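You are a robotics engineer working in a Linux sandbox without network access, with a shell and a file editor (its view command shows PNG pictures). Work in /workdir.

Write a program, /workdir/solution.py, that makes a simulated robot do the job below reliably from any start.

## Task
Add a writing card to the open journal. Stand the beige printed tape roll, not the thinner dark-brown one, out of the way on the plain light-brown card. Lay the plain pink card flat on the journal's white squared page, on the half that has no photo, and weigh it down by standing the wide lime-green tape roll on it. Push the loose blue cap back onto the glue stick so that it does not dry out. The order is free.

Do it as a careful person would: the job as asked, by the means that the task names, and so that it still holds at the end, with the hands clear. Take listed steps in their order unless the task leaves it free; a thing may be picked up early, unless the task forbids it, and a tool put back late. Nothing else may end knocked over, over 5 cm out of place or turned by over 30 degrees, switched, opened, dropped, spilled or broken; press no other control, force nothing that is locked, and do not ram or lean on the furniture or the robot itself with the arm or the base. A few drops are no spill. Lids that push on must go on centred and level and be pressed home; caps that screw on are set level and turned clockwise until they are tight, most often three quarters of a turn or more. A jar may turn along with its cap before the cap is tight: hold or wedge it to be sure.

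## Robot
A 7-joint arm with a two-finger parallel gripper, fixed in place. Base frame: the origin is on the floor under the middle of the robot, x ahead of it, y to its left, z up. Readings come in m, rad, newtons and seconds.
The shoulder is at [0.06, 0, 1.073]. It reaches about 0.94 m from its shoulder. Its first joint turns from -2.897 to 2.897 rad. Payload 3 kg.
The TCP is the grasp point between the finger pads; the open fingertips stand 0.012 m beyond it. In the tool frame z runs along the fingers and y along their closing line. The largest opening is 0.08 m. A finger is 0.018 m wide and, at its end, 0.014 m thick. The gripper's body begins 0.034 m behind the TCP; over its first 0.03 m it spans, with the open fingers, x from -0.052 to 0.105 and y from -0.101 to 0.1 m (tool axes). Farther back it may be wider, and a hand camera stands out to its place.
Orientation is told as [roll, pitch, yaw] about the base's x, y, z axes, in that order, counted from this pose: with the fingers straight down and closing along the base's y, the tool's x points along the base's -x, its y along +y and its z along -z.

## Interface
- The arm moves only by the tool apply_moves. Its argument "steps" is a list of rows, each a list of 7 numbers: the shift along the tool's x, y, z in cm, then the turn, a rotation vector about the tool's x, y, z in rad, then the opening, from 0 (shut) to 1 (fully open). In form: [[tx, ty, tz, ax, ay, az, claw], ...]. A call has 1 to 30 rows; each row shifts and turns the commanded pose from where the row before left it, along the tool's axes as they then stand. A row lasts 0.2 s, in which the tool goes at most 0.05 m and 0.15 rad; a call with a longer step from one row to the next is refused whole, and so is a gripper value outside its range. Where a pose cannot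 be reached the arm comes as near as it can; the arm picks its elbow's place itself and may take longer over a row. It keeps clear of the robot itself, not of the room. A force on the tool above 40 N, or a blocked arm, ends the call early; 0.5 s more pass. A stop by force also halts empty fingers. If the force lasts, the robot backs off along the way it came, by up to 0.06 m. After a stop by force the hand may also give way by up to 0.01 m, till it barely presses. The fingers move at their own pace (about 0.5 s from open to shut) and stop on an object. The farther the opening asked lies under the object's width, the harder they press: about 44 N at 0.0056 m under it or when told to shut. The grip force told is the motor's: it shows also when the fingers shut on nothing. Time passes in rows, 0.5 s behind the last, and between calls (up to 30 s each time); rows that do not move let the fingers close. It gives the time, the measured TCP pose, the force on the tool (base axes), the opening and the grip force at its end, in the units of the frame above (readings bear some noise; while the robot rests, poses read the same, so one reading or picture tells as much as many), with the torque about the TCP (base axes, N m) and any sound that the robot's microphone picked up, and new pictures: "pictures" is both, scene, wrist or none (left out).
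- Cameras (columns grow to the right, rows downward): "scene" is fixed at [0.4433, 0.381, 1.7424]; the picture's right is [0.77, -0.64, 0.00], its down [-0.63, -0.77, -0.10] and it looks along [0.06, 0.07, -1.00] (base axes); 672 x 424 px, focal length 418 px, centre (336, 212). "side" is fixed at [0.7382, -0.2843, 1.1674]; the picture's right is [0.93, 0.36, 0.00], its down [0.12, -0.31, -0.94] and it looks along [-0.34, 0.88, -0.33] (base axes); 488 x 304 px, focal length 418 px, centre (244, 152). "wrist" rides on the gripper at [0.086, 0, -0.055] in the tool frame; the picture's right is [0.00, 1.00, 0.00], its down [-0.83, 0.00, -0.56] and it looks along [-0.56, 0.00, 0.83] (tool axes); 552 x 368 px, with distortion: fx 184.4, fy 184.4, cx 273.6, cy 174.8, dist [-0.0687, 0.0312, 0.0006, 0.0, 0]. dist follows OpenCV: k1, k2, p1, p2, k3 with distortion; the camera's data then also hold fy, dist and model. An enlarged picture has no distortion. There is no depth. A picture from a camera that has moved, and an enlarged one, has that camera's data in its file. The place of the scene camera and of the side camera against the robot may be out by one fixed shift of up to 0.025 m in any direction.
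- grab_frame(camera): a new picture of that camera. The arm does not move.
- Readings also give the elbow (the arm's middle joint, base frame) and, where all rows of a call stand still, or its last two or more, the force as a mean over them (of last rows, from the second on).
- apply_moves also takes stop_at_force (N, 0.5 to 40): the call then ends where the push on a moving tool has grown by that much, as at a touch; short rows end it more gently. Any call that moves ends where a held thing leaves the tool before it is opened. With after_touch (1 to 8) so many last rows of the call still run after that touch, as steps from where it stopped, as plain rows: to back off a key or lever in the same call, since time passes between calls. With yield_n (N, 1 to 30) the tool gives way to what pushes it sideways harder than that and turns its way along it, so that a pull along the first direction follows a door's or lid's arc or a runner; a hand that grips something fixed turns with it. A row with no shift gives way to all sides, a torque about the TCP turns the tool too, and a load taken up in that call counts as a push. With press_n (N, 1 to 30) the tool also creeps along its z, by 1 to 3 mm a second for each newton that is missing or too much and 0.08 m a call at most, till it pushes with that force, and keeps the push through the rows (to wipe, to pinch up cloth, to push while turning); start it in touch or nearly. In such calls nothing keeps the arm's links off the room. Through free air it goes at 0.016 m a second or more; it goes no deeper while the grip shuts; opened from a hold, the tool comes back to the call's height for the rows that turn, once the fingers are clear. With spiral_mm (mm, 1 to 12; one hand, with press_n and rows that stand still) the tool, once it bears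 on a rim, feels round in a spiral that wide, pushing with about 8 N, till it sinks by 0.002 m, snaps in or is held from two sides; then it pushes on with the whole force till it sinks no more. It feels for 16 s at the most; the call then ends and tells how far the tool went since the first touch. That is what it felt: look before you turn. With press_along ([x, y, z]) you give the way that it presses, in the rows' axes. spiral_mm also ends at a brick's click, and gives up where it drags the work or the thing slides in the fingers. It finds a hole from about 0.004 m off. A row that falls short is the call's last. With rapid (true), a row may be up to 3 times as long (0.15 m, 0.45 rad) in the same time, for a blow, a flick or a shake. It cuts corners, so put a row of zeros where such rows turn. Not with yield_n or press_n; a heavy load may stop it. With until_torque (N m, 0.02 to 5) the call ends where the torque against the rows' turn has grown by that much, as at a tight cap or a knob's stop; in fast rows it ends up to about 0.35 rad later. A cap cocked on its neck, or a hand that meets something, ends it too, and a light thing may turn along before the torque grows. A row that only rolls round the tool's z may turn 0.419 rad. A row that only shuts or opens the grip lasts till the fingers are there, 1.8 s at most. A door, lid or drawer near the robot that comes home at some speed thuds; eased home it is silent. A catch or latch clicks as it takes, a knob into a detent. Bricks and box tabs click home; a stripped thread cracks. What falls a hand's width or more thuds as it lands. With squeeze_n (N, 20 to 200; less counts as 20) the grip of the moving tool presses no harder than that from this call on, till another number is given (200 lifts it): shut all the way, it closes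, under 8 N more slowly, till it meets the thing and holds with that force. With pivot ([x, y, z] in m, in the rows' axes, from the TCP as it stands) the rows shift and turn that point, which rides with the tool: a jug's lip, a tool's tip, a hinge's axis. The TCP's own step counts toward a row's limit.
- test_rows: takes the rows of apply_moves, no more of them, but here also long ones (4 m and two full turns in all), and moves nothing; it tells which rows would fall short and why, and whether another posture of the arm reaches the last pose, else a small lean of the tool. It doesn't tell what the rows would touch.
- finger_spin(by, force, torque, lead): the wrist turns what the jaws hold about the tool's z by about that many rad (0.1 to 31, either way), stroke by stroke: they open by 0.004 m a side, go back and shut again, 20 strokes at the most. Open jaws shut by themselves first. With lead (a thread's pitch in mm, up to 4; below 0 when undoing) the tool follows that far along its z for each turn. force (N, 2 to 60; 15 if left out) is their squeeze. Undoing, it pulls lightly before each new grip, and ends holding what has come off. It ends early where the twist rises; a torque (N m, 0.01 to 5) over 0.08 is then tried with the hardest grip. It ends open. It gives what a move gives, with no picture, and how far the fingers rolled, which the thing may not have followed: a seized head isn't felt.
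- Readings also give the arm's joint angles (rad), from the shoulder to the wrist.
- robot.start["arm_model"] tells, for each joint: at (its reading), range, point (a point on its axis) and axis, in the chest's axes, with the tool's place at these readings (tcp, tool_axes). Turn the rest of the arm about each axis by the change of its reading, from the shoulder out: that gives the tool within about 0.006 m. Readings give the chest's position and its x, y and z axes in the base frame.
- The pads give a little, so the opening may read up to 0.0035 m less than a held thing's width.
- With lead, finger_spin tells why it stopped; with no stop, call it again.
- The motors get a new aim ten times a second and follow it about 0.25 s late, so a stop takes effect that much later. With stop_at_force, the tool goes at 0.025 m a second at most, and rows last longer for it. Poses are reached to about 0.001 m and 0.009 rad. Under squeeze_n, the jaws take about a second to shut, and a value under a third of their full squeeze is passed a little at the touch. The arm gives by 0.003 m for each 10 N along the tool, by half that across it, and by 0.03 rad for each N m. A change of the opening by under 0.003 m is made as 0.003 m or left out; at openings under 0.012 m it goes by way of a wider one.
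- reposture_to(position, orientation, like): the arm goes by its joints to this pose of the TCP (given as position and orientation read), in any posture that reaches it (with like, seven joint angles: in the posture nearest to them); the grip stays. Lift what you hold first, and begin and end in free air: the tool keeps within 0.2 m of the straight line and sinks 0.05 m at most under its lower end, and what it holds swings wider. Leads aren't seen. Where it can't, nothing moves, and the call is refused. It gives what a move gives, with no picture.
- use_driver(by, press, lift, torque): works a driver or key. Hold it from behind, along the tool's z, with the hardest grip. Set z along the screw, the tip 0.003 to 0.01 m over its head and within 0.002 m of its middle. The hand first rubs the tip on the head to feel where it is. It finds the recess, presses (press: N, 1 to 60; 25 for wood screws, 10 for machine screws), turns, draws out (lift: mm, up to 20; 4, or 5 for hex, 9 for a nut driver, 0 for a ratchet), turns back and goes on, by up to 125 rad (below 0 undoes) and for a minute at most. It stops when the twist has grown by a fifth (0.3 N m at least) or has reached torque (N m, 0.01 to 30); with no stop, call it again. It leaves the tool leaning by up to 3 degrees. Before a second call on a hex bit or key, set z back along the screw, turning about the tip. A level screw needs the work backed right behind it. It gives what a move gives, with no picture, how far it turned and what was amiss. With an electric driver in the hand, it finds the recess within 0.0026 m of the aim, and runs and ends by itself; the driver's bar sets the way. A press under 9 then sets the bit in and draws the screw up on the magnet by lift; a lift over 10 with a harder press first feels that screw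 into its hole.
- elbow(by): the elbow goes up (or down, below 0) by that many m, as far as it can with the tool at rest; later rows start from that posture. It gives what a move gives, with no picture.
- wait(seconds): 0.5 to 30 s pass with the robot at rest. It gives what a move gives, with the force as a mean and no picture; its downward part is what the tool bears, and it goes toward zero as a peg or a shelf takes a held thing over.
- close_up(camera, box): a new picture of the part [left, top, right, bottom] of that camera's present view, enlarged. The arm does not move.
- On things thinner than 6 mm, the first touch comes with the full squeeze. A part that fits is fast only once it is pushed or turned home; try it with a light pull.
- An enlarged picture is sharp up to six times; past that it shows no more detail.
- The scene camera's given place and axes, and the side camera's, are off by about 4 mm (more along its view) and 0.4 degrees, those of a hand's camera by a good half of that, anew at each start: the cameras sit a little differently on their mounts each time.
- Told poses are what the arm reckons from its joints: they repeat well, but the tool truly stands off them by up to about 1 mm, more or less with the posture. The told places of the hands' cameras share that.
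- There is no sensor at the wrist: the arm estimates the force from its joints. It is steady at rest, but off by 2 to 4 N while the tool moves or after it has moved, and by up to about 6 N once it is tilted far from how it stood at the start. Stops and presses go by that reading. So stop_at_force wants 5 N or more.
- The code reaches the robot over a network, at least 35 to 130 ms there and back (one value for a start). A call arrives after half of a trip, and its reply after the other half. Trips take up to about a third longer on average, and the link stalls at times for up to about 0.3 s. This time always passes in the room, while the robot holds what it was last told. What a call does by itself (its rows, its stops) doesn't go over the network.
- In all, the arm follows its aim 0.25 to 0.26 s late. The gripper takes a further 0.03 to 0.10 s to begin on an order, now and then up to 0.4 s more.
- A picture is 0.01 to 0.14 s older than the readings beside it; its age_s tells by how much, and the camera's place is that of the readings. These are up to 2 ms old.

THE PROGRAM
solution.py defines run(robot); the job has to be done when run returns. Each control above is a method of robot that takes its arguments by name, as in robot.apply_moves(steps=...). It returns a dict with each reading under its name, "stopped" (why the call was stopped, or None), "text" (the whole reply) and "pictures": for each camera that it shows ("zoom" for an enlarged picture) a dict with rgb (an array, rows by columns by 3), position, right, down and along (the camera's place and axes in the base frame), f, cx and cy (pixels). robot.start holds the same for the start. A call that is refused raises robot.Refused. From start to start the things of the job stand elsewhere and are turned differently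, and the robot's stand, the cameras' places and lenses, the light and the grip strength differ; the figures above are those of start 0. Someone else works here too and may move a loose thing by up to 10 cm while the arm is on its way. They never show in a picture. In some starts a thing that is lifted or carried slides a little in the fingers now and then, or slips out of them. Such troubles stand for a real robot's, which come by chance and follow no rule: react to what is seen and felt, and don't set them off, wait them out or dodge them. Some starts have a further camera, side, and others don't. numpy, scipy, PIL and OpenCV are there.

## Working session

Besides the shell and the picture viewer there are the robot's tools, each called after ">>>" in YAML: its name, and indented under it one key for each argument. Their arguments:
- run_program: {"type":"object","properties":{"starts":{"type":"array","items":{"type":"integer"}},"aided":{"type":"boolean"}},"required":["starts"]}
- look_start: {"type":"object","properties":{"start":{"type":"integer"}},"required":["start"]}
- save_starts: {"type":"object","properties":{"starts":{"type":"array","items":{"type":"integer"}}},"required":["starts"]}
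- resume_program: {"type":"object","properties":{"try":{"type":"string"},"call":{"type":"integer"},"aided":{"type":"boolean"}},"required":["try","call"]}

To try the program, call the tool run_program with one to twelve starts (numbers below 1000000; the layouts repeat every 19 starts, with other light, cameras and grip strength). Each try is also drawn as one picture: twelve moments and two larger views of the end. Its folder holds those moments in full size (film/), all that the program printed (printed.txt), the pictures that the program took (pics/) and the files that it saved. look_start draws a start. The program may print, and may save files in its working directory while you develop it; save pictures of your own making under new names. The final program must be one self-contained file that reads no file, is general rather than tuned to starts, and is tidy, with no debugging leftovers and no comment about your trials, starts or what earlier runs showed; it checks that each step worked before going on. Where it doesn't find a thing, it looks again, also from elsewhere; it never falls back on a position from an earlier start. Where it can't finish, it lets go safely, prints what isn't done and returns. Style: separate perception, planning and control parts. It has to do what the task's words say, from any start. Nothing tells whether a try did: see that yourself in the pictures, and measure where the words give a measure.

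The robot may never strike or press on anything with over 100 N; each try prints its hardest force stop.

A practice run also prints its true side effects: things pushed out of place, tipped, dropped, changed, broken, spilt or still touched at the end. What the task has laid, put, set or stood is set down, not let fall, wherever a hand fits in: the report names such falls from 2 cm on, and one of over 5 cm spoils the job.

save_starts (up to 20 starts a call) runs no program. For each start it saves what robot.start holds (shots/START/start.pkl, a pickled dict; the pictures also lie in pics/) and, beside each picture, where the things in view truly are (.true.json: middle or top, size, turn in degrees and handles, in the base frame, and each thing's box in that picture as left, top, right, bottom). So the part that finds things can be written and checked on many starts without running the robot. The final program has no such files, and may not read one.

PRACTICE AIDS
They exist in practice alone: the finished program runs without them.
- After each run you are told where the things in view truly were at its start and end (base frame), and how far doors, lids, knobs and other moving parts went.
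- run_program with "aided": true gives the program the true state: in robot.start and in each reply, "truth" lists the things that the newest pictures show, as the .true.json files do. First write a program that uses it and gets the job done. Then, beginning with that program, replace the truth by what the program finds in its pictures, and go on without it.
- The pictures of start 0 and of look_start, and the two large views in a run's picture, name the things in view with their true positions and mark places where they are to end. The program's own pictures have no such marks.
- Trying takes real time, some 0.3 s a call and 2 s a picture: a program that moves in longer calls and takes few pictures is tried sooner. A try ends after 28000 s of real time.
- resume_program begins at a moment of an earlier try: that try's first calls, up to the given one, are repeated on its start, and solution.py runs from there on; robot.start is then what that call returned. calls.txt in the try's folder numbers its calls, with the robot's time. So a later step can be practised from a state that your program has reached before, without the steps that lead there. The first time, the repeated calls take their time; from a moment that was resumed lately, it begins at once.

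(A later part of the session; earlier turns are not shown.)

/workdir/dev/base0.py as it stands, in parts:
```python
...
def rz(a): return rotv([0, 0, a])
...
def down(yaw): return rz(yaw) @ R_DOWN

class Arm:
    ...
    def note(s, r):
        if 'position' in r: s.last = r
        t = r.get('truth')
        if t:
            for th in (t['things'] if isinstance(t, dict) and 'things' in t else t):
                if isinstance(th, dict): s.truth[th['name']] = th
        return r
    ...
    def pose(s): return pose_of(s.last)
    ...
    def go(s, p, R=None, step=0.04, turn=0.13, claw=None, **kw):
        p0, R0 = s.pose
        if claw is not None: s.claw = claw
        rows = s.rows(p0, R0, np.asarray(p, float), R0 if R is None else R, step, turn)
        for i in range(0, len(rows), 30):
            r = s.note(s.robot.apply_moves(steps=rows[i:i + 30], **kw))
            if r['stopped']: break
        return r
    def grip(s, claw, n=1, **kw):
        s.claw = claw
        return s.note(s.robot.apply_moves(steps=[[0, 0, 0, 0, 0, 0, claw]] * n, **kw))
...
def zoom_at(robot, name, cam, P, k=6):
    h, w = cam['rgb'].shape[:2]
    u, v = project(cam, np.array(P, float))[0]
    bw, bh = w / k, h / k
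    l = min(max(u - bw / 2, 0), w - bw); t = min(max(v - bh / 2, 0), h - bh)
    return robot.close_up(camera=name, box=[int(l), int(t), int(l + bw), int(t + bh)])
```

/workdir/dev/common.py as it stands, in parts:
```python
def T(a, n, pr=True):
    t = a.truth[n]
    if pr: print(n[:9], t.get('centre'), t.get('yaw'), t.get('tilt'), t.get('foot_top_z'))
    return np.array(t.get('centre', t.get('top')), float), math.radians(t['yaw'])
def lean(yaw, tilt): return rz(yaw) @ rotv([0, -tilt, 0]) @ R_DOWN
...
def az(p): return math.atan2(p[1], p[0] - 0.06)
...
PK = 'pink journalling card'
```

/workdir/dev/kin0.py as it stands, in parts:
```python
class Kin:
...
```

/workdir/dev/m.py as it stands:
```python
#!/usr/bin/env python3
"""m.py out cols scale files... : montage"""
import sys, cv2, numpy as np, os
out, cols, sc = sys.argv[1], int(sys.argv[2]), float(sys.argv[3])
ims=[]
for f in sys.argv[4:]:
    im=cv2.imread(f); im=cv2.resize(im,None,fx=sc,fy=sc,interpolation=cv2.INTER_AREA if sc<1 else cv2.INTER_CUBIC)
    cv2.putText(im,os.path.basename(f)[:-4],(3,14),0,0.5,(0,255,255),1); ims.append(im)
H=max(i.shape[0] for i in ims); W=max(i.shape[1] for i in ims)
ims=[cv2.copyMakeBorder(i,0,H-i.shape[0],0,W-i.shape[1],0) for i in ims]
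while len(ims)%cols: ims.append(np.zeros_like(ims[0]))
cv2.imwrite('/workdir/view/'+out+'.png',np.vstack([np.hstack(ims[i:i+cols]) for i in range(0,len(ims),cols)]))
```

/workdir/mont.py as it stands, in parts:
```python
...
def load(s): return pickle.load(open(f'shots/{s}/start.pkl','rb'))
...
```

View /workdir/view/a.png

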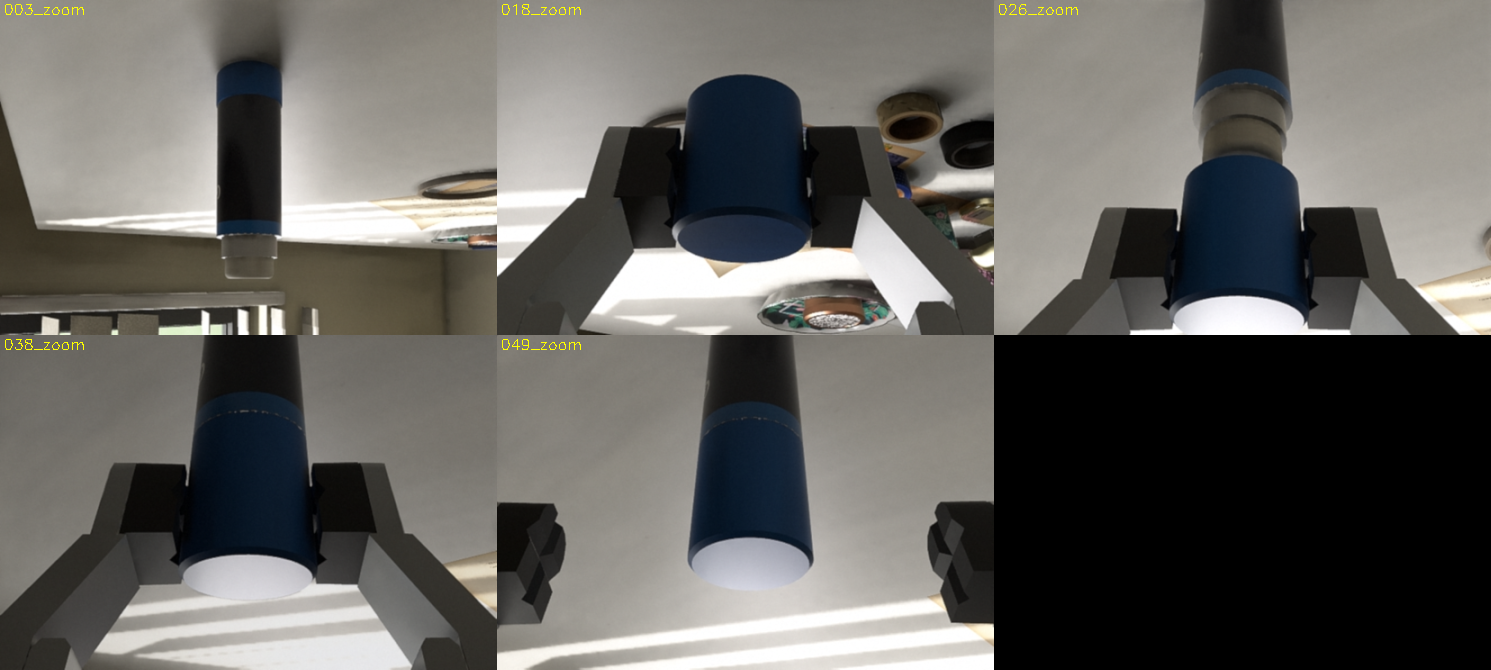

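```bash
cd /workdir
cd dev; cat > e4.py <<'E'
def run(robot):
    a = Arm(robot); k = Kin(robot.start)
    c, yaw = T(a, PK)
    for h in (0.86, 0.82, 0.80, 0.79):
        a.go([c[0], c[1], h], down(0), claw=0.3, pictures='wrist'); c, yaw = T(a, PK, False)
    sgn = 1
    for claw, f, dx, da, n in ((0.3, 10, .06, 0, 15), (0.0, 10, 0, .6, 15), (0.75, 10, 0, .6, 15), (0.75, 15, 0, .6, 15), (0.0, 10, .06, .6, 20), (0.4, 10, .06, .6, 20), (0.75, 10, .06, .6, 20), (0.75, 12, .03, 1.2, 25), (0.55, 12, .03, 1.2, 25)):
        c, yaw = T(a, PK, False)
        yaw = (yaw + math.pi / 2) % math.pi - math.pi / 2
        a.go([c[0], c[1], 0.768], down(yaw), claw=claw); a.go([c[0], c[1], 0.768], down(yaw))
        a.note(robot.apply_moves(steps=[[0, 0, 0.1, 0, 0, 0, claw]] * 12, stop_at_force=5))
        a.grip(claw, 5, press_n=f)
        p0 = a.pose[0]; M0 = a.last['moment']
        sgn = 1 if c[0] < 0.43 else -1; da = da * (1 if yaw < 0.4 else -1)
        r = a.go(p0 + [dx * sgn, dx * 0.3, 0], down(yaw + da), step=max(dx / n, 1e-3), turn=abs(da) / n if da else 1, press_n=f); p1 = a.pose[0]; F = a.last['contact_force']; M = a.last['moment']
        a.go(p1 + [0, 0, 0.03], pictures='wrist'); c1, y1 = T(a, PK, False)
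        print(claw, f, 'tool', (p1 - p0).round(3), round(math.degrees(da)), 'card', (c1 - c).round(3), round(math.degrees((y1 - yaw + math.pi / 2) % math.pi - math.pi / 2)), M0, F, M, r['stopped'])
    print(robot.test_rows(steps=[[0,0,-5,0,0,0,1]])['text'])
E
cat base0.py kin0.py common.py e4.py > ../solution.py
```

```text
(no output)
```

>>> run_program:
  starts: [0]
  aided: true

```text
start 0: the program ran to its end; ended at 101 s after 59 calls; force stops 1, the hardest at 40 N; side effects: none; picture: runs/009_start0/film.png
truly, at the start (base frame, m): vintage label tape roll middle [0.449, 0.684, 0.767], turned -25.0 degrees; kraft journalling card middle [0.346, 0.486, 0.75], turned 51.0 degrees; pink journalling card middle [0.413, 0.318, 0.75], turned -154.0 degrees; squared page lower half top [0.471, 0.699, 0.754], turned 2.0 degrees; wide lime tape roll middle [0.209, 0.731, 0.766], turned 157.0 degrees; glue stick middle [0.759, 0.343, 0.79], turned 45.0 degrees
truly, at the end (base frame, m): vintage label tape roll middle [0.449, 0.684, 0.767], turned -25.0 degrees; kraft journalling card middle [0.34, 0.49, 0.75], turned 51.0 degrees; pink journalling card middle [0.43, 0.421, 0.75], turned -177.0 degrees; squared page lower half top [0.471, 0.699, 0.754], turned 2.0 degrees; wide lime tape roll middle [0.209, 0.731, 0.766], turned 157.0 degrees; glue stick middle [0.759, 0.343, 0.79], turned 45.0 degrees; glue cap middle [0.66, 0.49, 0.764], turned 0.0 degrees; pen cap middle [0.16, 0.549, 0.756], turned 2.0 degrees; journal front cover middle [0.47, 0.755, 0.752], turned to 180.0 degrees (shut 0.0, open 180.0); squared page middle [0.471, 0.755, 0.754], turned to 180.0 degrees (shut 0.0, open 180.0); black journal pen middle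 [0.106, 0.547, 0.755], turned 2.0 degrees; checked page middle [0.568, 0.758, 0.757], turned to -0.0 degrees (shut 0.0, open 180.0); tea-stained page middle [0.57, 0.758, 0.756], turned to -0.0 degrees (shut 0.0, open 180.0); blue page middle [0.572, 0.759, 0.755], turned to -0.0 degrees (shut 0.0, open 180.0); journal middle [0.574, 0.759, 0.752], turned 2.0 degrees; bedroom photo middle [0.467, 0.801, 0.755], turned 0.0 degrees
truly, parts that move: bead page marker turns from -100 (shut) to 100 (open) degrees: 0.4 at the start, 0.4 to 0.4 on the way, 0.4 at the end; bead page marker turns from -100 (shut) to 100 (open) degrees: 0.4 at the start, 0.4 to 0.4 on the way, 0.4 at the end; squared page turns from 0 (shut) to 180 (open) degrees: 180 at the start, 180 to 180 on the way, 180 at the end; journal front cover turns from 0 (shut) to 180 (open) degrees: 180 at the start, 180 to 180 on the way, 180 at the end; checked page turns from 0 (shut) to 180 (open) degrees: -0 at the start, -0 to -0 on the way, -0 at the end; tea-stained page turns from 0 (shut) to 180 (open) degrees: -0 at the start, -0 to -0 on the way, -0 at the end; blue page turns from 0 (shut) to 180 (open) degrees: -0 at the start, -0 to -0 on the way, -0 at the end
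pink jour [0.413, 0.318, 0.75] -154.0 0 [0.75, 0.75]
0.3 10 tool [ 0.06   0.019 -0.   ] 0 card [0.057 0.019 0.   ] 0 [-0.07, 0.21, 0.04] [-4.9, -0.8, 7.5] [-0.14, -0.11, -0.02] None
0.0 10 tool [0.001 0.    0.   ] -34 card [-0.002  0.001  0.   ] -1 [0.09, 0.23, -0.03] [1.4, -1.7, 10.8] [-0.09, 0.06, 0.16] None
0.75 10 tool [0.001 0.001 0.   ] -34 card [0.002 0.002 0.   ] -4 [-0.01, 0.09, 0.1] [1.0, -0.5, 0.5] [-0.01, 0.21, 0.06] stopped in row 4: the force on the tool passed its limit at 40 N (the readings are from after the stop); the commanded pose is now the measured one
0.75 15 tool [ 0.001  0.002 -0.   ] 34 card [0.002 0.002 0.   ] 31 [-0.05, 0.23, 0.0] [3.1, 2.3, 13.3] [-0.05, 0.14, -0.09] None
0.0 10 tool [-0.058  0.018 -0.   ] -34 card [-0.058  0.02   0.   ] -20 [-0.17, 0.15, 0.02] [3.1, -4.0, 10.7] [0.28, 0.14, -0.06] None
0.4 10 tool [ 0.06   0.019 -0.   ] -34 card [0.059 0.019 0.   ] -31 [0.06, 0.09, 0.07] [-2.2, -2.9, 10.8] [-0.15, -0.09, 0.1] None
0.75 10 tool [-0.058  0.018  0.   ] 34 card [-0.057  0.018  0.   ] 33 [0.27, 0.1, 0.02] [4.3, -4.9, 9.8] [0.43, 0.12, -0.05] None
0.75 12 tool [ 0.031  0.01  -0.   ] -69 card [0.028 0.012 0.   ] -60 [0.0, -0.05, 0.0] [0.2, -2.2, 12.5] [-0.08, 0.16, 0.21] None
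0.55 12 tool [-0.027  0.011  0.   ] 69 card [-0.014  0.01   0.   ] 29 [-0.06, 0.06, -0.01] [5.1, -0.4, 13.1] [0.22, 0.31, -0.21] None
every row is in reach
```

>>> save_starts:
  starts: [19,20,21,22,23,24,25,26,27,28,29,30,31,32,33,34,35,36,37,38]

```text
shots/19: start.pkl, pics/000_scene.true.json, pics/000_wrist.true.json, pics/000_side.true.json
shots/20: start.pkl, pics/000_scene.true.json, pics/000_wrist.true.json, pics/000_side.true.json
shots/21: start.pkl, pics/000_scene.true.json, pics/000_wrist.true.json, pics/000_side.true.json
shots/22: start.pkl, pics/000_scene.true.json, pics/000_wrist.true.json, pics/000_side.true.json
shots/23: start.pkl, pics/000_scene.true.json, pics/000_wrist.true.json, pics/000_side.true.json
shots/24: start.pkl, pics/000_scene.true.json, pics/000_wrist.true.json, pics/000_side.true.json
shots/25: start.pkl, pics/000_scene.true.json, pics/000_wrist.true.json, pics/000_side.true.json
shots/26: start.pkl, pics/000_scene.true.json, pics/000_wrist.true.json, pics/000_side.true.json
shots/27: start.pkl, pics/000_scene.true.json, pics/000_wrist.true.json, pics/000_side.true.json
shots/28: start.pkl, pics/000_scene.true.json, pics/000_wrist.true.json, pics/000_side.true.json
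shots/29: start.pkl, pics/000_scene.true.json, pics/000_wrist.true.json, pics/000_side.true.json
shots/30: start.pkl, pics/000_scene.true.json, pics/000_wrist.true.json, pics/000_side.true.json
shots/31: start.pkl, pics/000_scene.true.json, pics/000_wrist.true.json, pics/000_side.true.json
shots/32: start.pkl, pics/000_scene.true.json, pics/000_wrist.true.json, pics/000_side.true.json
shots/33: start.pkl, pics/000_scene.true.json, pics/000_wrist.true.json, pics/000_side.true.json
shots/34: start.pkl, pics/000_scene.true.json, pics/000_wrist.true.json, pics/000_side.true.json
shots/35: start.pkl, pics/000_scene.true.json, pics/000_wrist.true.json, pics/000_side.true.json
shots/36: start.pkl, pics/000_scene.true.json, pics/000_wrist.true.json, pics/000_side.true.json
shots/37: start.pkl, pics/000_scene.true.json, pics/000_wrist.true.json, pics/000_side.true.json
shots/38: start.pkl, pics/000_scene.true.json, pics/000_wrist.true.json, pics/000_side.true.json
```

>>> save_starts:
  starts: [39,40,41,42,43,44,45,46,47,48,49,50,51,52,53,54,55,56,57,58]

```text
shots/39: start.pkl, pics/000_scene.true.json, pics/000_wrist.true.json, pics/000_side.true.json
shots/40: start.pkl, pics/000_scene.true.json, pics/000_wrist.true.json, pics/000_side.true.json
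shots/41: start.pkl, pics/000_scene.true.json, pics/000_wrist.true.json, pics/000_side.true.json
shots/42: start.pkl, pics/000_scene.true.json, pics/000_wrist.true.json, pics/000_side.true.json
shots/43: start.pkl, pics/000_scene.true.json, pics/000_wrist.true.json, pics/000_side.true.json
shots/44: start.pkl, pics/000_scene.true.json, pics/000_wrist.true.json, pics/000_side.true.json
shots/45: start.pkl, pics/000_scene.true.json, pics/000_wrist.true.json, pics/000_side.true.json
shots/46: start.pkl, pics/000_scene.true.json, pics/000_wrist.true.json, pics/000_side.true.json
shots/47: start.pkl, pics/000_scene.true.json, pics/000_wrist.true.json, pics/000_side.true.json
shots/48: start.pkl, pics/000_scene.true.json, pics/000_wrist.true.json, pics/000_side.true.json
shots/49: start.pkl, pics/000_scene.true.json, pics/000_wrist.true.json, pics/000_side.true.json
shots/50: start.pkl, pics/000_scene.true.json, pics/000_wrist.true.json, pics/000_side.true.json
shots/51: start.pkl, pics/000_scene.true.json, pics/000_wrist.true.json, pics/000_side.true.json
shots/52: start.pkl, pics/000_scene.true.json, pics/000_wrist.true.json, pics/000_side.true.json
shots/53: start.pkl, pics/000_scene.true.json, pics/000_wrist.true.json, pics/000_side.true.json
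shots/54: start.pkl, pics/000_scene.true.json, pics/000_wrist.true.json, pics/000_side.true.json
shots/55: start.pkl, pics/000_scene.true.json, pics/000_wrist.true.json, pics/000_side.true.json
shots/56: start.pkl, pics/000_scene.true.json, pics/000_wrist.true.json, pics/000_side.true.json
shots/57: start.pkl, pics/000_scene.true.json, pics/000_wrist.true.json, pics/000_side.true.json
shots/58: start.pkl, pics/000_scene.true.json, pics/000_wrist.true.json, pics/000_side.true.json
```

>>> save_starts:
  starts: [59,60,61,62,63,64,65,66,67,68,69,70,71,72,73,74,75,76,77,78]

```text
shots/59: start.pkl, pics/000_scene.true.json, pics/000_wrist.true.json, pics/000_side.true.json
shots/60: start.pkl, pics/000_scene.true.json, pics/000_wrist.true.json, pics/000_side.true.json
shots/61: start.pkl, pics/000_scene.true.json, pics/000_wrist.true.json, pics/000_side.true.json
shots/62: start.pkl, pics/000_scene.true.json, pics/000_wrist.true.json, pics/000_side.true.json
shots/63: start.pkl, pics/000_scene.true.json, pics/000_wrist.true.json, pics/000_side.true.json
shots/64: start.pkl, pics/000_scene.true.json, pics/000_wrist.true.json, pics/000_side.true.json
shots/65: start.pkl, pics/000_scene.true.json, pics/000_wrist.true.json, pics/000_side.true.json
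shots/66: start.pkl, pics/000_scene.true.json, pics/000_wrist.true.json, pics/000_side.true.json
shots/67: start.pkl, pics/000_scene.true.json, pics/000_wrist.true.json, pics/000_side.true.json
shots/68: start.pkl, pics/000_scene.true.json, pics/000_wrist.true.json, pics/000_side.true.json
shots/69: start.pkl, pics/000_scene.true.json, pics/000_wrist.true.json, pics/000_side.true.json
shots/70: start.pkl, pics/000_scene.true.json, pics/000_wrist.true.json, pics/000_side.true.json
shots/71: start.pkl, pics/000_scene.true.json, pics/000_wrist.true.json, pics/000_side.true.json
shots/72: start.pkl, pics/000_scene.true.json, pics/000_wrist.true.json, pics/000_side.true.json
shots/73: start.pkl, pics/000_scene.true.json, pics/000_wrist.true.json, pics/000_side.true.json
shots/74: start.pkl, pics/000_scene.true.json, pics/000_wrist.true.json, pics/000_side.true.json
shots/75: start.pkl, pics/000_scene.true.json, pics/000_wrist.true.json, pics/000_side.true.json
shots/76: start.pkl, pics/000_scene.true.json, pics/000_wrist.true.json, pics/000_side.true.json
shots/77: start.pkl, pics/000_scene.true.json, pics/000_wrist.true.json, pics/000_side.true.json
shots/78: start.pkl, pics/000_scene.true.json, pics/000_wrist.true.json, pics/000_side.true.json
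```

```bash
cd /workdir/dev; cat > p_cam.py <<'E'
class View:
    """One picture with its camera model; `shift` corrects the camera's told place."""

    def __init__(self, picture, shift=(0.0, 0.0, 0.0)):
        self.rgb = np.asarray(picture["rgb"])
        self.height, self.width = self.rgb.shape[:2]
        self.origin = np.asarray(picture["position"], float) + shift
        self.axes = np.array([picture["right"], picture["down"], picture["along"]], float)
        self.focal = np.array([picture["f"], picture.get("fy", picture["f"])], float)
        self.centre = np.array([picture["cx"], picture["cy"]], float) - 0.5
        dist = picture.get("dist")
        self.dist = np.zeros(5) if dist is None else np.asarray(dist, float)
        self.log = np.log(self.rgb.astype(np.float32) + 6.0)

    def project(self, points):
        """Pixel coordinates of points in the base frame; those behind the lens land far outside."""
        local = (np.asarray(points, float) - self.origin) @ self.axes.T
        depth = np.maximum(local[..., 2], 1e-3)
        x, y = np.clip(local[..., 0] / depth, -9, 9), np.clip(local[..., 1] / depth, -9, 9)
        k1, k2, p1, p2, k3 = self.dist
        r2 = x * x + y * y
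        gain = 1 + r2 * (k1 + r2 * (k2 + r2 * k3))
        bent = np.stack([x * gain + 2 * p1 * x * y + p2 * (r2 + 2 * x * x),
                         y * gain + p1 * (r2 + 2 * y * y) + 2 * p2 * x * y], -1)
        return np.where(local[..., 2:] > 1e-3, bent * self.focal + self.centre, -1e4)

    def inside(self, pixels, margin=1.0):
        u, v = pixels[..., 0], pixels[..., 1]
        return (u >= margin) & (v >= margin) & (u <= self.width - 1 - margin) & (v <= self.height - 1 - margin)
E
cat > lib.py <<'E'
import math, json, pickle, sys, time, glob, os
import numpy as np, cv2
from PIL import Image
def loadpic(path):
    c=json.load(open(path+'.json')); c={k:(np.array(v) if isinstance(v,list) else v) for k,v in c.items()}
    c['rgb']=np.array(Image.open(path+'.png').convert('RGB')); return c
def start(s): return pickle.load(open(f'/workdir/shots/{s}/start.pkl','rb'))
NAMES={'beige':'vintage label tape roll','kraft':'kraft journalling card','pink':'pink journalling card','page':'squared page lower half','lime':'wide lime tape roll','stick':'glue stick','cap':'glue cap'}
def truth(s):
    t={th['name']:th for th in json.load(open(f'/workdir/shots/{s}/pics/000_scene.true.json'))['things']}
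    o={k:(np.array(t[n].get('centre',t[n].get('top'))),math.radians(t[n]['yaw'])) for k,n in NAMES.items() if n in t}
    p,y=o['page']; a=y-math.radians(2); R=np.array([[math.cos(a),-math.sin(a),0],[math.sin(a),math.cos(a),0],[0,0,1]])
    o['cap']=(p+R@np.array([0.189,-0.209,0.010]),0); o['small']=(p+R@np.array([0.252,-0.039,0.002]),0)
    o['edge']=(p+R@np.array([0,-0.449,-0.004]),a+math.pi/2)
    return o
E
cat > t2.py <<'E'
from lib import *
exec(open('p_cam.py').read())
def ortho(v,c,half,res,z):
    g=np.arange(-half,half,res); X,Y=np.meshgrid(c[0]+g,c[1]+g)
    uv=v.project(np.stack([X,Y,np.full_like(X,z)],-1)).astype(np.float32)
    return cv2.remap(v.log,uv[...,0],uv[...,1],cv2.INTER_LINEAR),v.inside(uv),np.hypot(X-c[0],Y-c[1])
def feat(d): return np.stack([d.mean(-1),d[...,0]-d[...,1],(d[...,0]+d[...,1])/2-d[...,2]],-1)
out={}; sh=[]
for s in range(79):
    d=start(s); t=truth(s); v=View(d['pictures']['scene'])
    # shift from the true boxes
    tj={th['name']:th for th in json.load(open(f'/workdir/shots/{s}/pics/000_scene.true.json'))['things']}
    e=[]
    for k in ('pink','kraft','lime','beige'):
        b=tj[NAMES[k]].get('box')
        if b: e.append(np.array([(b[0]+b[2])/2,(b[1]+b[3])/2])-v.project(t[k][0]))
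    sh.append(np.mean(e,0))
    for k,z,r0,r1,rr in (('pink',.75,0,.02,.08),('kraft',.75,0,.02,.08),('lime',.782,.017,.023,.06),('beige',.779,.016,.02,.1),('cap',.778,0,.007,.05),('stick',.831,0,.005,.05),('small',.762,.012,.015,.05)):
        L,ok,r=ortho(v,t[k][0],.13,.002,z)
        ring=feat(L[(r>rr-.01)&(r<rr+.02)&ok]); 
        if len(ring)<20: continue
        ref=np.median(ring[ring[:,0]>=np.percentile(ring[:,0],50)],0)
        out.setdefault(k,[]).append(np.median(feat(L[(r>=r0)&(r<r1)&ok]),0)-ref)
        if k=='pink': out.setdefault('desk',[]).append(ref)
np.set_printoptions(precision=2,suppress=True,linewidth=150)
print(np.percentile(sh,[0,10,50,90,100],axis=0).T)
for k,v in out.items(): print(k,np.nanpercentile(v,[0,5,50,95,100],axis=0).T.tolist().__repr__()[:0],*np.nanpercentile(v,[0,5,50,95,100],axis=0).T)
print([ (s,list(start(s)['pictures'])) for s in range(79) if len(start(s)['pictures'])!=3])
print(np.array([start(s)['pictures']['scene']['position'] for s in (0,19,38,57,76)]), [start(s)['position'] for s in (0,19,38)], [truth(s)['pink'] for s in (0,19,38)], {start(s)['pictures']['wrist']['f'] for s in range(79)})
E
python3 t2.py
```

```text
[[-5.8  -2.76 -0.14  4.31 11.23]
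 [-5.46 -3.28  0.06  3.18  5.4 ]]
pink  [-0.64 -0.11 -0.07 -0.05 -0.02] [0.02 0.17 0.19 0.2  0.2 ] [0.02 0.1  0.11 0.12 0.15]
desk  [4.6  4.69 4.91 5.1  5.35] [-0.04 -0.01  0.05  0.12  0.19] [-0.04  0.    0.13  0.21  0.27]
kraft  [-0.78 -0.45 -0.42 -0.39 -0.37] [0.2  0.21 0.22 0.23 0.23] [0.49 0.5  0.51 0.53 0.55]
lime  [-1.29 -1.21 -1.12 -1.04 -0.98] [-0.13 -0.12 -0.1  -0.04 -0.02] [0.29 0.47 0.93 1.31 1.46]
beige  [-1.27 -0.84 -0.54 -0.4  -0.02] [0.02 0.04 0.16 0.23 0.25] [-0.05 -0.02  0.33  0.5   0.55]
cap  [-1.23 -0.98 -0.8  -0.39 -0.13] [-1.18 -1.1  -0.73 -0.11 -0.01] [-1.18 -1.13 -0.88 -0.29 -0.01]
stick  [-1.06 -0.63 -0.07  0.1   0.17] [-0.05 -0.02  0.01  0.03  0.08] [-0.14 -0.04  0.05  0.1   0.23]
small  [-1.13 -0.99 -0.72 -0.28 -0.01] [0.   0.01 0.05 0.15 0.19] [0.01 0.01 0.09 0.29 0.38]
[]
[[0.44 0.38 1.74]
 [0.18 0.42 1.72]
 [0.66 0.7  1.69]
 [0.54 0.37 1.74]
 [0.75 0.42 1.76]] [[0.4264, 0.1715, 1.0806], [0.4782, 0.0807, 1.072], [0.3695, 0.1729, 1.0165]] [(array([0.41, 0.32, 0.75]), -2.6878070480712677), (array([0.41, 0.32, 0.75]), -2.6878070480712677), (array([0.41, 0.32, 0.75]), -2.6878070480712677)] {184.4}
numpy/_core/fromnumeric.py:3860: RuntimeWarning: Mean of empty slice.
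  return _methods._mean(a, axis=axis, dtype=dtype,
numpy/_core/_methods.py:136: RuntimeWarning: invalid value encountered in divide
  ret = um.true_divide(
```

```bash
cd /workdir/dev; ls ../runs/009_start0/pics | tail -4; cat > t3.py <<'E'
from lib import *
exec(open('p_cam.py').read())
for s in range(79):
    v=View(start(s)['pictures']['scene']); t=truth(s)
    m={k:min(*(uv:=v.project(p[0])),v.width-uv[0],v.height-uv[1]) for k,p in t.items() if k not in('small','edge')}
    bad={k:int(x) for k,x in m.items() if x<25}
    if bad: print(s,bad)
E
python3 t3.py
cat > e6.py <<'E'
KEYS={'beige':'vintage label tape roll','kraft':'kraft journalling card','pink':'pink journalling card','page':'squared page lower half','lime':'wide lime tape roll','stick':'glue stick','cap':'glue cap'}
def run(robot):
    a = Arm(robot); k = Kin(robot.start); log = []
    def keep(r, tag):
        a.note(r)
        pic = r['pictures'].get('wrist') or r['pictures'].get('zoom')
        log.append(dict(tag=tag, pic=pic, pose=a.pose, width=a.last['grip_width'], truth={n: dict(a.truth[m]) for n, m in KEYS.items() if m in a.truth}))
        return pic
    def look(n, p, R, z, tag=''):
        r = a.go(p, R); r = a.go(p, R, pictures='wrist'); w = keep(r, n + tag)
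        c = np.array(a.truth[KEYS[n]].get('centre', a.truth[KEYS[n]].get('top')))
        if n == 'stick': c = c + [0, 0, 0.015]
        keep(zoom_at(robot, 'wrist', w, c, z), n + tag + '_zoom')
    pg, py = T(a, KEYS['page'], False); an = py - math.radians(2)
    a.truth.setdefault(KEYS['cap'], dict(centre=(pg + rz(an) @ [0.189, -0.209, 0.01]).tolist(), yaw=0))
    def over(n, h, tilt):
        c, _ = T(a, KEYS[n], False); R = lean(az(c), tilt)
        return np.array([c[0], c[1], 0.75]) - h * R[:, 2], R
    def carry(n, z, tilt, to, h):
        for i in range(2):
            c, _ = T(a, KEYS[n], False); R = lean(az(c), tilt); a.go([c[0], c[1], 0.83], R, pictures='wrist')
        c, _ = T(a, KEYS[n], False)
        a.go([c[0], c[1], z], R, step=0.015); a.grip(0, 2, squeeze_n=30)
        for p in ([c[0], c[1], h], [to[0], to[1], h]):
            r = a.go(p, lean(az(p), tilt), step=0.03, pictures='wrist'); keep(r, n + '_held')
            t = a.truth[KEYS[n]]; print(n, (np.array(t['centre']) - a.pose[0]).round(3), t['tilt'], a.last['grip_width'], r['stopped'])
            if r['stopped']: a.note(robot.wait(seconds=2)); keep(robot.grab_frame(camera='wrist'), n + '_lost'); print(r['text'], a.truth[KEYS[n]]); a.go([*a.pose[0][:2], 0.92], claw=1); return False
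        return True
    a.go([*a.pose[0][:2], 1.0])
    for n, tilt, z in (('pink', 0, 2), ('kraft', 0, 2), ('page', .3, 1.6), ('beige', .3, 3)):
        look(n, *over(n, 0.13, tilt), z)
    kc = T(a, KEYS['kraft'], False)[0]
    if carry('beige', 0.773, 0.3, kc, 0.88):
        a.go([kc[0], kc[1], 0.775]); a.go([kc[0], kc[1], 0.765], step=.002, stop_at_force=5); a.grip(1, 2); a.go([kc[0], kc[1], 0.9])
        look('beige', *over('beige', 0.13, .3), 3, '_on')
    look('page', *over('page', 0.13, .3), 1.6, '_free')
    look('lime', *over('lime', 0.13, .3), 3)
    if carry('lime', 0.772, 0.3, pg, 0.88):
        a.go([pg[0], pg[1], 0.782]); a.go([pg[0], pg[1], 0.772], step=.002, stop_at_force=5); a.grip(1, 2); a.go([pg[0], pg[1], 0.9])
    look('stick', *over('stick', 0.15, .2), 3)
    look('cap', *over('cap', 0.13, .2), 3)
    g = T(a, KEYS['stick'], False)[0]
    if carry('cap', 0.771, 0.2, g, 0.89):
        g = T(a, KEYS['stick'], False)[0]
        look('stick', [g[0], g[1], 0.868], lean(az(g), .2), 3, '_cap')
    pickle.dump(log, open('log.pkl', 'wb'))
E
cat base0.py kin0.py common.py e6.py > ../solution.py
```

```text
067_wrist.json
067_wrist.png
075_wrist.json
075_wrist.png
```

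>>> run_program:
  starts: [1,2,3,6]
  aided: true

```text
start 1: the program ran to its end; ended at 61 s after 55 calls; force stops 0; side effects: glue stick/cap is still touched; picture: runs/013_start1/film.png
truly, at the start (base frame, m): vintage label tape roll middle [0.451, 0.713, 0.767], turned -31.0 degrees; kraft journalling card middle [0.327, 0.509, 0.75], turned -103.0 degrees; pink journalling card middle [0.363, 0.333, 0.75], turned -77.0 degrees; squared page lower half top [0.471, 0.699, 0.754], turned 2.0 degrees; wide lime tape roll middle [0.209, 0.731, 0.766], turned 157.0 degrees; glue stick middle [0.757, 0.387, 0.79], turned 154.0 degrees; pen cap middle [0.16, 0.549, 0.756], turned 2.0 degrees; black journal pen middle [0.106, 0.547, 0.755], turned 2.0 degrees; meadow sticker photo middle [0.077, 0.616, 0.751], turned 0.0 degrees; beach sticker photo middle [-0.007, 0.616, 0.751], turned 0.0 degrees; floral washi strip middle [0.08, 0.692, 0.751], turned 1.0 degrees; sticker liner board middle [0.035, 0.68, 0.751], turned 0.0 degrees
truly, at the end (base frame, m): vintage label tape roll middle [0.327, 0.509, 0.763], turned -30.0 degrees; kraft journalling card middle [0.327, 0.509, 0.75], turned -103.0 degrees; pink journalling card middle [0.363, 0.333, 0.75], turned -77.0 degrees; squared page lower half top [0.471, 0.699, 0.754], turned 2.0 degrees; wide lime tape roll middle [0.207, 0.731, 0.766], turned 156.0 degrees; glue stick middle [0.757, 0.387, 0.79], turned 154.0 degrees; glue cap middle [0.757, 0.388, 0.861], turned -10.0 degrees; double-sided tape roll middle [0.838, 0.588, 0.754], turned -93.0 degrees; small kraft tape roll middle [0.723, 0.66, 0.756], turned -78.0 degrees; playground photo middle [0.808, 0.661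, 0.751], its own corners [[0.78, 0.599, 0.751], [0.856, 0.613, 0.751], [0.835, 0.723, 0.751], [0.76, 0.709, 0.751]], 100% lying open; botanical book page middle [0.828, 0.658, 0.75], its own corners [[0.79, 0.57, 0.75], [0.908, 0.605, 0.75], [0.866, 0.747, 0.75], [0.748, 0.712, 0.75]], 100% lying open; navy tape roll middle [0.794, 0.715, 0.757], turned 16.0 degrees; black tape roll middle [0.717, 0.719, 0.756], turned -125.0 degrees; poem page middle [0.906, 0.685, 0.751], its own corners [[0.795, 0.633, 0.751], [0.935, 0.566, 0.75], [1.015, 0.737, 0.763], [0.878, 0.805, 0.75]], 100% lying open; bead page marker middle [0.537, 0.643, 0.755], turned to 0.4 degrees (shut -100.0, open 100.0); bead page marker middle [0.521, 0.642, 0.755], turned to 0.4 degrees (shut -100.0, open 100.0)
truly, parts that move: bead page marker turns from -100 (shut) to 100 (open) degrees: 0.4 at the start, 0.4 to 0.4 on the way, 0.4 at the end; bead page marker turns from -100 (shut) to 100 (open) degrees: 0.4 at the start, 0.4 to 0.4 on the way, 0.4 at the end; squared page turns from 0 (shut) to 180 (open) degrees: 180 at the start, 180 to 180 on the way, 180 at the end; journal front cover turns from 0 (shut) to 180 (open) degrees: 180 at the start, 180 to 180 on the way, 180 at the end; checked page turns from 0 (shut) to 180 (open) degrees: -0 at the start, -0 to -0 on the way, -0 at the end; tea-stained page turns from 0 (shut) to 180 (open) degrees: -0 at the start, -0 to -0 on the way, -0 at the end; blue page turns from 0 (shut) to 180 (open) degrees: -0 at the start, -0 to -0 on the way, -0 at the end; wallet flap turns from 179 (shut) to 0 (open) degrees: -0 at the start, -0 to -0 on the way, -0 at the end
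beige [ 0.     0.    -0.006] 0 0.0462 None
beige [ 0.001  0.    -0.006] 1 0.0462 None
lime [-0.003  0.    -0.11 ] 0 0.0216 stopped in row 4: the held thing left the tool; the commanded pose is now the measured one
clock: 40.1
position: [0.2097, 0.731, 0.876]
orientation: [0.005, -0.297, 1.367]
contact_force: [-0.5, 0.3, 0.9]
moment: [-0.19, -0.01, -0.01]
grip_width: 0.0216
finger_force: 0.1
joint angles: [1.375, 0.714, -0.009, 1.63, 0.019, 0.499, -0.012]
elbow: [0.113, 0.2641, 1.2581]
joints allow a turn about the tool's z of: [2.618, -4.189]
chest position: [-0.0001, 0.0001, 1.0731]
chest axes: [[1.0, 0.0, 0.0], [0.0, 1.0, 0.0], [0.0, 0.0, 1.0]]
stopped in row 4: the held thing left the tool; the commanded pose is now the measured one {'name': 'wide lime tape roll', 'centre': [0.207, 0.731, 0.766], 'size': [0.055, 0.055, 0.032], 'yaw': 156.0, 'tilt': 0, 'foot_top_z': [0.75, 0.782]}
cap [-0.    -0.    -0.007] 1 0.0261 None
cap [-0.     0.    -0.007] 0 0.0261 None

start 2: the program ran to its end; ended at 69 s after 57 calls; force stops 0; side effects: glue stick/cap is still touched; picture: runs/013_start2/film.png
truly, at the start (base frame, m): vintage label tape roll middle [0.649, -0.458, 0.767], turned 104.0 degrees; kraft journalling card middle [0.313, -0.299, 0.75], turned 146.0 degrees; pink journalling card middle [0.264, -0.472, 0.75], turned 48.0 degrees; squared page lower half top [0.649, -0.471, 0.754], turned -88.0 degrees; wide lime tape roll middle [0.681, -0.209, 0.766], turned 67.0 degrees; glue stick middle [0.209, -0.78, 0.79], turned 90.0 degrees
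truly, at the end (base frame, m): vintage label tape roll middle [0.313, -0.299, 0.763], turned 92.0 degrees; kraft journalling card middle [0.313, -0.299, 0.75], turned 146.0 degrees; pink journalling card middle [0.264, -0.472, 0.75], turned 48.0 degrees; squared page lower half top [0.649, -0.471, 0.754], turned -88.0 degrees; wide lime tape roll middle [0.649, -0.472, 0.77], turned 47.0 degrees; glue stick middle [0.209, -0.78, 0.79], turned 90.0 degrees; glue cap middle [0.209, -0.779, 0.861], turned -109.0 degrees; double-sided tape roll middle [0.538, -0.838, 0.754], turned 177.0 degrees; botanical book page middle [0.608, -0.828, 0.75], its own corners [[0.52, -0.79, 0.75], [0.555, -0.908, 0.75], [0.697, -0.866, 0.75], [0.662, -0.748, 0.75]], 100% lying open; playground photo middle [0.611, -0.808, 0.751], its own corners [[0.549, -0.78, 0.751], [0.563, -0.856, 0.751], [0.673, -0.835, 0.751], [0.659, -0.76, 0.751]], 100% lying open; small kraft tape roll middle [0.61, -0.723, 0.756], turned -168.0 degrees
truly, parts that move: bead page marker turns from -100 (shut) to 100 (open) degrees: 0.4 at the start, 0.4 to 0.4 on the way, 0.4 at the end; bead page marker turns from -100 (shut) to 100 (open) degrees: 0.4 at the start, 0.4 to 0.4 on the way, 0.4 at the end; bead page marker turns from -100 (shut) to 100 (open) degrees: 0.4 at the start, 0.4 to 0.4 on the way, 0.4 at the end; journal front cover turns from 0 (shut) to 180 (open) degrees: 180 at the start, 180 to 180 on the way, 180 at the end; squared page turns from 0 (shut) to 180 (open) degrees: 180 at the start, 180 to 180 on the way, 180 at the end; checked page turns from 0 (shut) to 180 (open) degrees: -0 at the start, -0 to -0 on the way, -0 at the end; tea-stained page turns from 0 (shut) to 180 (open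) degrees: -0 at the start, -0 to -0 on the way, -0 at the end; blue page turns from 0 (shut) to 180 (open) degrees: -0 at the start, -0 to -0 on the way, -0 at the end
beige [ 0.001 -0.    -0.006] 0 0.0466 None
beige [-0.001  0.    -0.006] 1 0.0466 None
lime [ 0.     0.    -0.006] 0 0.0553 None
lime [ 0.001  0.    -0.006] 0 0.0553 None
cap [-0.001  0.001 -0.007] 0 0.026 None
cap [ 0.     0.    -0.007] 1 0.026 None

start 3: the program ran to its end; ended at 71 s after 57 calls; force stops 0; side effects: glue stick/cap is still touched; picture: runs/013_start3/film.png
truly, at the start (base frame, m): vintage label tape roll middle [0.631, 0.505, 0.767], turned -54.0 degrees; kraft journalling card middle [0.302, 0.394, 0.75], turned 59.0 degrees; pink journalling card middle [0.405, 0.268, 0.75], turned 140.0 degrees; squared page lower half top [0.651, 0.48, 0.754], turned -43.0 degrees; wide lime tape roll middle [0.488, 0.687, 0.766], turned 112.0 degrees; glue stick middle [0.774, -0.098, 0.79], turned 30.0 degrees; pen cap middle [0.324, 0.594, 0.756], turned -43.0 degrees; black journal pen middle [0.285, 0.63, 0.755], turned -43.0 degrees; meadow sticker photo middle [0.313, 0.699, 0.751], turned -45.0 degrees; floral washi strip middle [0.369, 0.751, 0.751], turned -44.0 degrees; beach sticker photo middle [0.254, 0.759, 0.751], turned -45.0 degrees; sticker liner board middle [0.329, 0.774, 0.751], turned -45.0 degrees; star washi strip middle [0.395, 0.776, 0.751], turned -46.0 degrees; navy paper sleeve middle [0.599, 0.678, 0.752], turned -36.0 degrees; squared page middle [0.69, 0.519, 0.754], turned to 180.0 degrees (shut 0.0, open 180.0); journal front cover middle [0.689, 0.52, 0.752], turned to 180.0 degrees (shut 0.0, open 180.0)
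truly, at the end (base frame, m): vintage label tape roll middle [0.302, 0.394, 0.763], turned -37.0 degrees; kraft journalling card middle [0.302, 0.394, 0.75], turned 59.0 degrees; pink journalling card middle [0.405, 0.268, 0.75], turned 140.0 degrees; squared page lower half top [0.651, 0.48, 0.754], turned -43.0 degrees; wide lime tape roll middle [0.652, 0.48, 0.77], turned 93.0 degrees; glue stick middle [0.774, -0.098, 0.79], turned 30.0 degrees; glue cap middle [0.774, -0.099, 0.86], turned -55.0 degrees; double-sided tape roll middle [0.832, 0.141, 0.754], turned -138.0 degrees; botanical book page middle [0.874, 0.198, 0.75], its own corners [[0.785, 0.162, 0.75], [0.893, 0.104, 0.75], [0.963, 0.234, 0.75], [0.856, 0.293, 0.75]], 100% lying open; poem page middle [0.949, 0.162, 0.751], its own corners [[0.833, 0.204, 0.751], [0.884, 0.057, 0.75], [1.062, 0.121, 0.763], [1.013, 0.267, 0.75]], 100% lying open; playground photo middle [0.862, 0.215, 0.751], its own corners [[0.799, 0.19, 0.751], [0.862, 0.147, 0.751], [0.925, 0.239, 0.751], [0.862, 0.282, 0.751]], 100% lying open; small kraft tape roll middle [0.802, 0.274, 0.756], turned -123.0 degrees; charcoal tape roll middle [0.936, 0.241, 0.761], turned 18.0 degrees; peach paper sheet middle [0.949, 0.231, 0.75], its own corners [[0.844, 0.195, 0.75], [0.959, 0.121, 0.75], [1.053, 0.267, 0.75], [0.938, 0.341, 0.75]], 100% lying open; navy tape roll middle [0.89, 0.262, 0.757], turned -29.0 degrees; scalloped note card middle [0.947, 0.26, 0.751], its own corners [[0.908, 0.262, 0.751], [0.964, 0.226, 0.751], [0.985, 0.259, 0.75], [0.929, 0.294, 0.751]], 100% lying open
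truly, parts that move: squared page turns from 0 (shut) to 180 (open) degrees: 180 at the start, 180 to 180 on the way, 180 at the end; journal front cover turns from 0 (shut) to 180 (open) degrees: 180 at the start, 180 to 180 on the way, 180 at the end; checked page turns from 0 (shut) to 180 (open) degrees: -0 at the start, -0 to -0 on the way, -0 at the end; tea-stained page turns from 0 (shut) to 180 (open) degrees: -0 at the start, -0 to -0 on the way, -0 at the end; blue page turns from 0 (shut) to 180 (open) degrees: -0 at the start, -0 to -0 on the way, -0 at the end; bead page marker turns from -100 (shut) to 100 (open) degrees: 0.4 at the start, 0.4 to 0.4 on the way, 0.4 at the end; bead page marker turns from -100 (shut) to 100 (open) degrees: 0.4 at the start, 0.4 to 0.4 on the way, 0.4 at the end; bead page marker turns from -100 (shut) to 100 (open) degrees: 0.4 at the start, 0.4 to 0.4 on the way, 0.4 at the end
beige [-0.    -0.    -0.006] 1 0.0465 None
beige [-0.     0.    -0.006] 0 0.0465 None
lime [ 0.    -0.001 -0.006] 1 0.0554 None
lime [ 0.001 -0.001 -0.005] 1 0.0554 None
cap [ 0.    -0.001 -0.007] 0 0.0257 None
cap [-0.    -0.001 -0.007] 1 0.0257 None

start 6: the program ran to its end; ended at 62 s after 57 calls; force stops 0; side effects: glue stick/cap is still touched; picture: runs/013_start6/film.png
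truly, at the start (base frame, m): vintage label tape roll middle [0.671, -0.399, 0.767], turned -7.0 degrees; kraft journalling card middle [0.431, -0.242, 0.75], turned 106.0 degrees; pink journalling card middle [0.32, -0.307, 0.75], turned 177.0 degrees; squared page lower half top [0.649, -0.421, 0.754], turned -88.0 degrees; wide lime tape roll middle [0.681, -0.159, 0.766], turned 67.0 degrees; glue stick middle [0.296, -0.636, 0.79], turned -10.0 degrees; pen cap middle [0.499, -0.11, 0.756], turned -88.0 degrees; black journal pen middle [0.497, -0.056, 0.755], turned -88.0 degrees; meadow sticker photo middle [0.566, -0.027, 0.751], turned -90.0 degrees; beach sticker photo middle [0.566, 0.057, 0.751], turned -90.0 degrees; floral washi strip middle [0.642, -0.03, 0.751], turned -89.0 degrees; sticker liner board middle [0.63, 0.015, 0.751], turned -90.0 degrees; vintage washi strip middle [0.642, 0.06, 0.751], turned -88.0 degrees; star washi strip middle [0.678, -0.03, 0.751], turned -91.0 degrees; navy washi strip middle [0.678, 0.06, 0.751], turned -90.0 degrees; word sticker middle [0.724, -0.04, 0.751], turned -90.0 degrees
truly, at the end (base frame, m): vintage label tape roll middle [0.432, -0.243, 0.763], turned -6.0 degrees; kraft journalling card middle [0.431, -0.242, 0.75], turned 106.0 degrees; pink journalling card middle [0.32, -0.307, 0.75], turned 177.0 degrees; squared page lower half top [0.649, -0.421, 0.754], turned -88.0 degrees; wide lime tape roll middle [0.648, -0.422, 0.77], turned 46.0 degrees; glue stick middle [0.296, -0.636, 0.79], turned -10.0 degrees; glue cap middle [0.295, -0.636, 0.86], turned -102.0 degrees; double-sided tape roll middle [0.538, -0.788, 0.754], turned 177.0 degrees; small kraft tape roll middle [0.61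, -0.673, 0.756], turned -168.0 degrees; bead page marker middle [0.593, -0.488, 0.755], turned to 0.4 degrees (shut -100.0, open 100.0); bead page marker middle [0.592, -0.471, 0.755], turned to 0.4 degrees (shut -100.0, open 100.0); playground photo middle [0.611, -0.758, 0.751], its own corners [[0.549, -0.731, 0.751], [0.563, -0.806, 0.751], [0.673, -0.785, 0.751], [0.659, -0.71, 0.751]], 100% lying open; botanical book page middle [0.608, -0.778, 0.75], its own corners [[0.52, -0.74, 0.75], [0.555, -0.858, 0.75], [0.697, -0.816, 0.75], [0.662, -0.698, 0.75]], 100% lying open; black tape roll middle [0.669, -0.667, 0.756], turned 145.0 degrees; navy tape roll middle [0.665, -0.744, 0.757], turned -74.0 degrees; poem page middle [0.635, -0.856, 0.751], its own corners [[0.583, -0.745, 0.751], [0.516, -0.885, 0.75], [0.687, -0.965, 0.763], [0.755, -0.828, 0.75]], 100% lying open
truly, parts that move: bead page marker turns from -100 (shut) to 100 (open) degrees: 0.4 at the start, 0.4 to 0.4 on the way, 0.4 at the end; bead page marker turns from -100 (shut) to 100 (open) degrees: 0.4 at the start, 0.4 to 0.4 on the way, 0.4 at the end; squared page turns from 0 (shut) to 180 (open) degrees: 180 at the start, 180 to 180 on the way, 180 at the end; journal front cover turns from 0 (shut) to 180 (open) degrees: 180 at the start, 180 to 180 on the way, 180 at the end; checked page turns from 0 (shut) to 180 (open) degrees: -0 at the start, -0 to -0 on the way, -0 at the end; tea-stained page turns from 0 (shut) to 180 (open) degrees: -0 at the start, -0 to -0 on the way, -0 at the end; blue page turns from 0 (shut) to 180 (open) degrees: -0 at the start, -0 to -0 on the way, -0 at the end; wallet flap turns from 179 (shut) to 0 (open) degrees: -0 at the start, -0 to -0 on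 the way, -0 at the end
beige [ 0.    -0.001 -0.005] 0 0.0463 None
beige [ 0.001 -0.001 -0.005] 0 0.0463 None
lime [-0.    -0.001 -0.005] 1 0.0556 None
lime [-0.    -0.    -0.006] 0 0.0556 None
cap [-0.001 -0.    -0.008] 1 0.026 None
cap [-0.    -0.    -0.007] 0 0.026 None
```

```bash
cd /workdir
ls runs/013_start1; cd dev; cat > t4.py <<'E'
from lib import *
rows=[]
for s in (1,3,6):
    log=pickle.load(open(f'../runs/013_start{s}/log.pkl','rb')); d={e['tag']:e for e in log}
    for tags in (['pink_zoom','page_zoom','beige_zoom','beige_on_zoom','lime_zoom'],['stick_zoom','cap_zoom','stick_cap_zoom','beige_held','lime']):
        rows.append(np.hstack([cv2.resize(d[t]['pic']['rgb'][:,:,::-1],(330,220),interpolation=cv2.INTER_AREA) for t in tags]))
cv2.imwrite('../view/a.png',np.vstack(rows))
E
python3 t4.py
```

```text
calls.txt
film
film.png
log.pkl
pics
printed.txt
solution.py
```

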